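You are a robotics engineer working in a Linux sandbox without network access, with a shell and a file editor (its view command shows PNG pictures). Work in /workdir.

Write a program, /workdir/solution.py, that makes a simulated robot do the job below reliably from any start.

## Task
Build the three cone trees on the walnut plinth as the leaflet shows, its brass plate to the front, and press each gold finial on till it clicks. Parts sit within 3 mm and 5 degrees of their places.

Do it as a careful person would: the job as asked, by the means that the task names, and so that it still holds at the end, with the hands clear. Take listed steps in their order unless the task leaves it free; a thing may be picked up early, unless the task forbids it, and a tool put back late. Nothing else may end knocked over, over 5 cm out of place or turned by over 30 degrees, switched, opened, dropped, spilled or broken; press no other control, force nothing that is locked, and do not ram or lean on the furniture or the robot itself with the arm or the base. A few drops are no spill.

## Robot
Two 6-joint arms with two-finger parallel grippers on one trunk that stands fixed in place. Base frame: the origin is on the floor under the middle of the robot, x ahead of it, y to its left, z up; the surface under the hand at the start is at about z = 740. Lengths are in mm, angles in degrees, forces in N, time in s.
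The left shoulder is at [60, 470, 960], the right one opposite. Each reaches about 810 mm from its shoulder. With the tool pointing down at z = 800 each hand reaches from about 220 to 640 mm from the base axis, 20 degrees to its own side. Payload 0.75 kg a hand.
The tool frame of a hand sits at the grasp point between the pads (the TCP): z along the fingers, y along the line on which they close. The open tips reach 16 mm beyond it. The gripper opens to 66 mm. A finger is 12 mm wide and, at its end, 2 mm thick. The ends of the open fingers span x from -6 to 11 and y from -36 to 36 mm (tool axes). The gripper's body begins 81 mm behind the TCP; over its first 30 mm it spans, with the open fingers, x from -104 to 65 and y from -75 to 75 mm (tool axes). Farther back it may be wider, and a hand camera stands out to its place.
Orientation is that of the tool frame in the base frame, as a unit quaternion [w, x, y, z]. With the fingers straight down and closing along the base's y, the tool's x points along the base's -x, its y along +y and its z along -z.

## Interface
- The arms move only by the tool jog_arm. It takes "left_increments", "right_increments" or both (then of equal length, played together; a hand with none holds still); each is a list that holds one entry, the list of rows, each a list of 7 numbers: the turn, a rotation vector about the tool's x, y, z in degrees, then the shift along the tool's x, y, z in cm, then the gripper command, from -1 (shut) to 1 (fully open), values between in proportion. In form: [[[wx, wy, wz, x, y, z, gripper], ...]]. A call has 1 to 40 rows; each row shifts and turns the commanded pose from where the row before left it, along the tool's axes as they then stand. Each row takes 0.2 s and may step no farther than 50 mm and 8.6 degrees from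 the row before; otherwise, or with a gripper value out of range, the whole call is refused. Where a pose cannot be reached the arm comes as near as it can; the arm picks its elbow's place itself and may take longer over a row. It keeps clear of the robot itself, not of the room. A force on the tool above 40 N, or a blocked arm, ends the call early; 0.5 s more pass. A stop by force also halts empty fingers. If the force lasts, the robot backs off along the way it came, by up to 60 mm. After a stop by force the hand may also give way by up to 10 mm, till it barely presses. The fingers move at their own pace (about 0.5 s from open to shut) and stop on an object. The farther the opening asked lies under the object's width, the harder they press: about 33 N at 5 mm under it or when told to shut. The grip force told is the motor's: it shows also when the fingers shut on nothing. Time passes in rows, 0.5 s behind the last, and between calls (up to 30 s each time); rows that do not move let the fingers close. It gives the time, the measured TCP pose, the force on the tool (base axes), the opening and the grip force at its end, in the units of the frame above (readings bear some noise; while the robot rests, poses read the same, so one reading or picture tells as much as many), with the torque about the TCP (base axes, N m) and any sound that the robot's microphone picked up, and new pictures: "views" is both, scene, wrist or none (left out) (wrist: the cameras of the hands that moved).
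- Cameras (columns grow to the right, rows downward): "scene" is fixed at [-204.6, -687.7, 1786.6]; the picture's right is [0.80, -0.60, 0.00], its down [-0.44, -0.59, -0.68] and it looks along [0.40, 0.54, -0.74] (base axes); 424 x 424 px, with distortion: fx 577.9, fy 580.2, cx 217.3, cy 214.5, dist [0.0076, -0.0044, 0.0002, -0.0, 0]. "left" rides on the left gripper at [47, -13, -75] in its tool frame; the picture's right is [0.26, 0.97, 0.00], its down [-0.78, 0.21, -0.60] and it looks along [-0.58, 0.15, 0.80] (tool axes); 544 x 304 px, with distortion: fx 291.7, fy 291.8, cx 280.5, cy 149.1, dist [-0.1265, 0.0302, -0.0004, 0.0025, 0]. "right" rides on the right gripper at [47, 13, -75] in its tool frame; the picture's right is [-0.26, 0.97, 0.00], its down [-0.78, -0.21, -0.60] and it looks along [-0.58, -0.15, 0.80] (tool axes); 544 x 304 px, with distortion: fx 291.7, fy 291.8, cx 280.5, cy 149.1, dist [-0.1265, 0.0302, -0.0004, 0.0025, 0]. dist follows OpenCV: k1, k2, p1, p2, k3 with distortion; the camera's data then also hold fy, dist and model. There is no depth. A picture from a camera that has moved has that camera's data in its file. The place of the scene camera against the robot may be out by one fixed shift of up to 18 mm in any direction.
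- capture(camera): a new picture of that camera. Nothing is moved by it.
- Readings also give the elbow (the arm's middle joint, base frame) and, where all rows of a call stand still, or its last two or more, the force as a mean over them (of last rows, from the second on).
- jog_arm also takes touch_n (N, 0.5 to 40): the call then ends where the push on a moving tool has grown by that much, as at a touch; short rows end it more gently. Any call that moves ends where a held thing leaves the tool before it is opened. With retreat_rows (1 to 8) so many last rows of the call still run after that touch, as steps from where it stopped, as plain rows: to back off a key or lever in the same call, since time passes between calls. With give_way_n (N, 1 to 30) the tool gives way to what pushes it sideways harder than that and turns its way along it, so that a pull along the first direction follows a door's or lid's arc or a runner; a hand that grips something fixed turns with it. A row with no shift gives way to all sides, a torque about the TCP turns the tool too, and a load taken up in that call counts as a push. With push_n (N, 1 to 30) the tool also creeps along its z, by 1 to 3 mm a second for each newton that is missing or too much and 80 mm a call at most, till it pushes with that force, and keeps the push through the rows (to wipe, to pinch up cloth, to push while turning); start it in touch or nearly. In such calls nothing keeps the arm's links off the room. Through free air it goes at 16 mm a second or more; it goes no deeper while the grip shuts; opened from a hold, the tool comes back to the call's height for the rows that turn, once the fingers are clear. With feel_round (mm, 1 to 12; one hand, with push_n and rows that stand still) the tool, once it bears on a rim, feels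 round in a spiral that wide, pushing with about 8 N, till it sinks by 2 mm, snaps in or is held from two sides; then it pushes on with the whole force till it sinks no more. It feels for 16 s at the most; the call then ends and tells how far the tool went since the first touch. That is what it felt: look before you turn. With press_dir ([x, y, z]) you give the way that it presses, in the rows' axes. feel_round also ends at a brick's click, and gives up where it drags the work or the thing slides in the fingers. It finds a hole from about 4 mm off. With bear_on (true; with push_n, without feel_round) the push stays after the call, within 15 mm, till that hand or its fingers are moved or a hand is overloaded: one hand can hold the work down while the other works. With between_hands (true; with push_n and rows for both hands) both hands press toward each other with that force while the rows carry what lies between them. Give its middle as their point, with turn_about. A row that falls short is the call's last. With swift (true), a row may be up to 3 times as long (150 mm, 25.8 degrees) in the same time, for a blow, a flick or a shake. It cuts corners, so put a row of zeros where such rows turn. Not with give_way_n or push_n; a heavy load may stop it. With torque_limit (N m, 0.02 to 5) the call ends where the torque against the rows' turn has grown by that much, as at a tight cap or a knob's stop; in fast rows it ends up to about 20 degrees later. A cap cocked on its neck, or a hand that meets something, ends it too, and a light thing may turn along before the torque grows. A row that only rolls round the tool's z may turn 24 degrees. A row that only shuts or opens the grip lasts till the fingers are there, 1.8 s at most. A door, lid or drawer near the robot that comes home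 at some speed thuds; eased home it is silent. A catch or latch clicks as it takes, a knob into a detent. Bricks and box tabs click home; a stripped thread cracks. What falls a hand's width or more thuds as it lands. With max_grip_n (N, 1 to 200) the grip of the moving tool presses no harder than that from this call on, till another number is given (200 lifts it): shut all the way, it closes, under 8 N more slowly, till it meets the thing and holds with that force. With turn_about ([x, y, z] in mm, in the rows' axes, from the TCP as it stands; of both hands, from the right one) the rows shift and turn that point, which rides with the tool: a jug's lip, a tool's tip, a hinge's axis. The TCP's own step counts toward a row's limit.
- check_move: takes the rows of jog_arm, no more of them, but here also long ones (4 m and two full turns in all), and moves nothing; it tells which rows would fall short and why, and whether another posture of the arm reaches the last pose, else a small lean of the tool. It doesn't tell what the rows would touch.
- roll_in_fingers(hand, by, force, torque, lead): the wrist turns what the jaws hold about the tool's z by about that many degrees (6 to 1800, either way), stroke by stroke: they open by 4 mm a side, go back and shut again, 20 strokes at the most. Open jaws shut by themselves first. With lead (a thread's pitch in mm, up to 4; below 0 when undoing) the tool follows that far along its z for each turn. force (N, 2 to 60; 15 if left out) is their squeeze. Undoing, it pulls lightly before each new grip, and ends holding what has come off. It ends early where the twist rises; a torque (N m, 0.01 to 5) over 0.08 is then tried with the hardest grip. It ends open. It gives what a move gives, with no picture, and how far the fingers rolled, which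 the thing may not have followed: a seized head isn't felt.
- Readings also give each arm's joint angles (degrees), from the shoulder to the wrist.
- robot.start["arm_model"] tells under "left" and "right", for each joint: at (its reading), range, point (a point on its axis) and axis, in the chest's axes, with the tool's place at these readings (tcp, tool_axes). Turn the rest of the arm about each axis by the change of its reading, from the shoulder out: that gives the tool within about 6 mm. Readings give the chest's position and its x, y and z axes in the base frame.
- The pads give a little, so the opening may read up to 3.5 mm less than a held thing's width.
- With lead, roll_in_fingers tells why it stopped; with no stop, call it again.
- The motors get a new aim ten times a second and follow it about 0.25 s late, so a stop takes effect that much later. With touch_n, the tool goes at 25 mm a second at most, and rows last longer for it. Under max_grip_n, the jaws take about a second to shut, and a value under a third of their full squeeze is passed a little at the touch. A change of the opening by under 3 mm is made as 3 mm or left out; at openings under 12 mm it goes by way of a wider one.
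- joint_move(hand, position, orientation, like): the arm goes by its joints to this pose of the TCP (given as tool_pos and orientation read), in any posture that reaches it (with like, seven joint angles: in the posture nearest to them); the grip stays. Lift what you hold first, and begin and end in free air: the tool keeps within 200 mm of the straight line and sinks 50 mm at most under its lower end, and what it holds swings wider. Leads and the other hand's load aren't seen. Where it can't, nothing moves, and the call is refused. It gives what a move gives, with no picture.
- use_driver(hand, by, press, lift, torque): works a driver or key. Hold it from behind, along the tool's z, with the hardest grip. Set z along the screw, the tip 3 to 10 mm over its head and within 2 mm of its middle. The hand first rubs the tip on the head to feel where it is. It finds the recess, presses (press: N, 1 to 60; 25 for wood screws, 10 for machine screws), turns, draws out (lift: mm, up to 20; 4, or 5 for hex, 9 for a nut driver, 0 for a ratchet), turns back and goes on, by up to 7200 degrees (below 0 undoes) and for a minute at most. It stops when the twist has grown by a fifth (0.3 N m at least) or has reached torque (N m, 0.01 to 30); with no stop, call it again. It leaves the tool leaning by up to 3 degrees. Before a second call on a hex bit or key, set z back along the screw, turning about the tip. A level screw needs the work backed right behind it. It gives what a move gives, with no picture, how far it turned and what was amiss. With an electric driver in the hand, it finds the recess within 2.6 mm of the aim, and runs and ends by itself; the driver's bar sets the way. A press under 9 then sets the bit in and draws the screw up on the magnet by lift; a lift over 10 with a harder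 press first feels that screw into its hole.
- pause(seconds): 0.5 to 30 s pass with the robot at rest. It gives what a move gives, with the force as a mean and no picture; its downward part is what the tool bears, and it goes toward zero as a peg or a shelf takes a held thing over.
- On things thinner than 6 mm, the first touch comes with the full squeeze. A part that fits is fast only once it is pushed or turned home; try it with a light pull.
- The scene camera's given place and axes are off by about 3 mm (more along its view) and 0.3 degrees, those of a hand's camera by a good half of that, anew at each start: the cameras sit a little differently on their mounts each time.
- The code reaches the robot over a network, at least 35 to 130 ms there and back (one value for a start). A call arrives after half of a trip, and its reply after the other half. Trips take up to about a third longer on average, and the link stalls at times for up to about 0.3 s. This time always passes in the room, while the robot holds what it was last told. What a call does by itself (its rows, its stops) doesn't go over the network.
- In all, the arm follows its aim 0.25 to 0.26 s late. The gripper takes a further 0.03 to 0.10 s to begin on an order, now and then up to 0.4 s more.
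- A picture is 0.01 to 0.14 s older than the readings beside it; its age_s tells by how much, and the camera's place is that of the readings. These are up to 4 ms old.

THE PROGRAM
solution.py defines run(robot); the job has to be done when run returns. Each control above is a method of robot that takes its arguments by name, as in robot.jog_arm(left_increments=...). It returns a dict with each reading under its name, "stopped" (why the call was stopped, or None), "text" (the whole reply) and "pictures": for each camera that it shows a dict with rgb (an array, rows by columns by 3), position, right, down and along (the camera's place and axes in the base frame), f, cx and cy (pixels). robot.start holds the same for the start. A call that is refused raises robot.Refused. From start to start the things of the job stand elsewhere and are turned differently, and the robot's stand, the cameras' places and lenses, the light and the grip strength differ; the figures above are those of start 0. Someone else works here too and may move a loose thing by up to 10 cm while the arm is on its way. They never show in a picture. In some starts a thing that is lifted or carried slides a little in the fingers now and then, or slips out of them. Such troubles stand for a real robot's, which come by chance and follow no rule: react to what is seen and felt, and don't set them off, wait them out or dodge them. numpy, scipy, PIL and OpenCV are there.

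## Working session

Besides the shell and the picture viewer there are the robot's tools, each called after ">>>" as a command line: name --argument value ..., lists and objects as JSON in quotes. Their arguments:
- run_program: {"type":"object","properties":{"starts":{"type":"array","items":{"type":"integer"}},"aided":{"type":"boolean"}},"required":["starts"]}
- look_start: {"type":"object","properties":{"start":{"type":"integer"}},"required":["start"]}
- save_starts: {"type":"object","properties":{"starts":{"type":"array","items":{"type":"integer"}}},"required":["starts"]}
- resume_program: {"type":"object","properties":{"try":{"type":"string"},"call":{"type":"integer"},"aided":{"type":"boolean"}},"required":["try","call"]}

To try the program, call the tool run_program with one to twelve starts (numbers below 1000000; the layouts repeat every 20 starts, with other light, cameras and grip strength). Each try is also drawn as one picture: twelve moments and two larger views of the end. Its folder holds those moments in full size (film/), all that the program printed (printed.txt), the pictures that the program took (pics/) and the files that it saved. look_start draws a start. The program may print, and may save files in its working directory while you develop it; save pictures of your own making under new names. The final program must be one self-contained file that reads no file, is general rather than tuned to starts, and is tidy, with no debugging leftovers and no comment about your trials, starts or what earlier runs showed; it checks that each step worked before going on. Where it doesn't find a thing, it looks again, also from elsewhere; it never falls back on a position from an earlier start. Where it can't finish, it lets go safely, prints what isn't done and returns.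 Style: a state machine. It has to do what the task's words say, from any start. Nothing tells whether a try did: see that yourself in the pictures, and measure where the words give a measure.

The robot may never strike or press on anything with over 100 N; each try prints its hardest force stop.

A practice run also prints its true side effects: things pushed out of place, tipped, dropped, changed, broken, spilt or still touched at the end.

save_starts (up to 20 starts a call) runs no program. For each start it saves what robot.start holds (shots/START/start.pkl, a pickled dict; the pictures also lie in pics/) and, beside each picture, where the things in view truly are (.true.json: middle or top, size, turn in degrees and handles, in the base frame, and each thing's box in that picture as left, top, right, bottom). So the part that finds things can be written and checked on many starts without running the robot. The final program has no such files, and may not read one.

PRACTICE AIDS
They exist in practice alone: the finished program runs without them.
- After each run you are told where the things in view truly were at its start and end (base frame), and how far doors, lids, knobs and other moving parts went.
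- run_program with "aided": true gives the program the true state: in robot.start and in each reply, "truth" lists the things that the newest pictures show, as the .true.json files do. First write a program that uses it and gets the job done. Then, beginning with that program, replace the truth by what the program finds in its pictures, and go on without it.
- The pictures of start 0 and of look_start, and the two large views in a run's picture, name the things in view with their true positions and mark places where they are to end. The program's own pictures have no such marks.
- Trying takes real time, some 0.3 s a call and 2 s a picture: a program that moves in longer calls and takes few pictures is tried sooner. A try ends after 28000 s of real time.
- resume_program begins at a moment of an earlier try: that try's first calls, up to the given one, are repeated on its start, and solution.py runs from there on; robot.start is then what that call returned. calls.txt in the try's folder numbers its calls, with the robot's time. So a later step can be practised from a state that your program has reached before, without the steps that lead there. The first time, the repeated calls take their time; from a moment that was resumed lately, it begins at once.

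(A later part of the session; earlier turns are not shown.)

View /workdir/tmp/x.png

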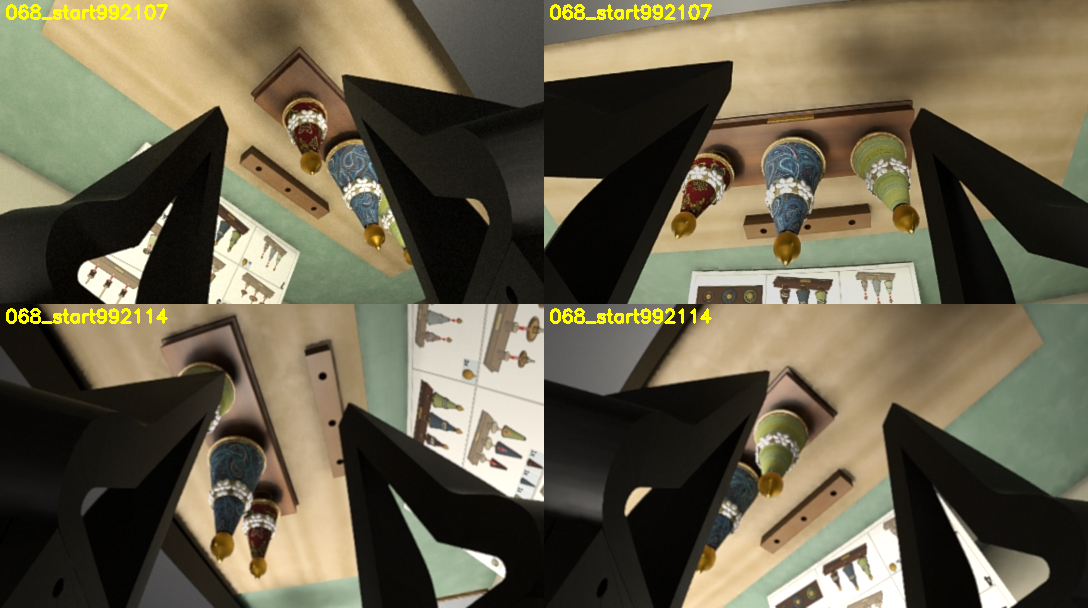

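View /workdir/runs/068_start992117/film.png

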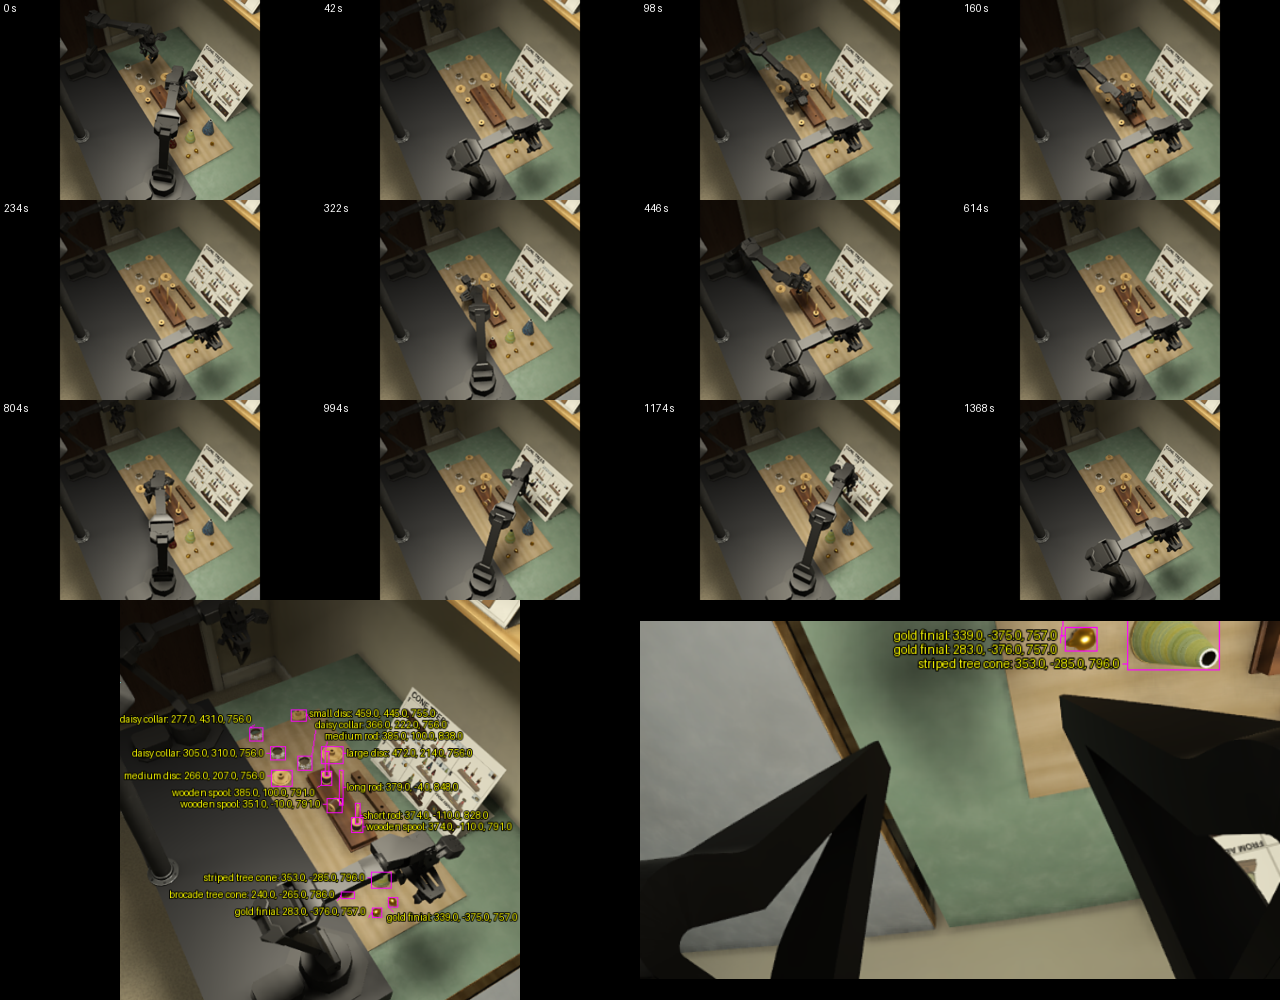

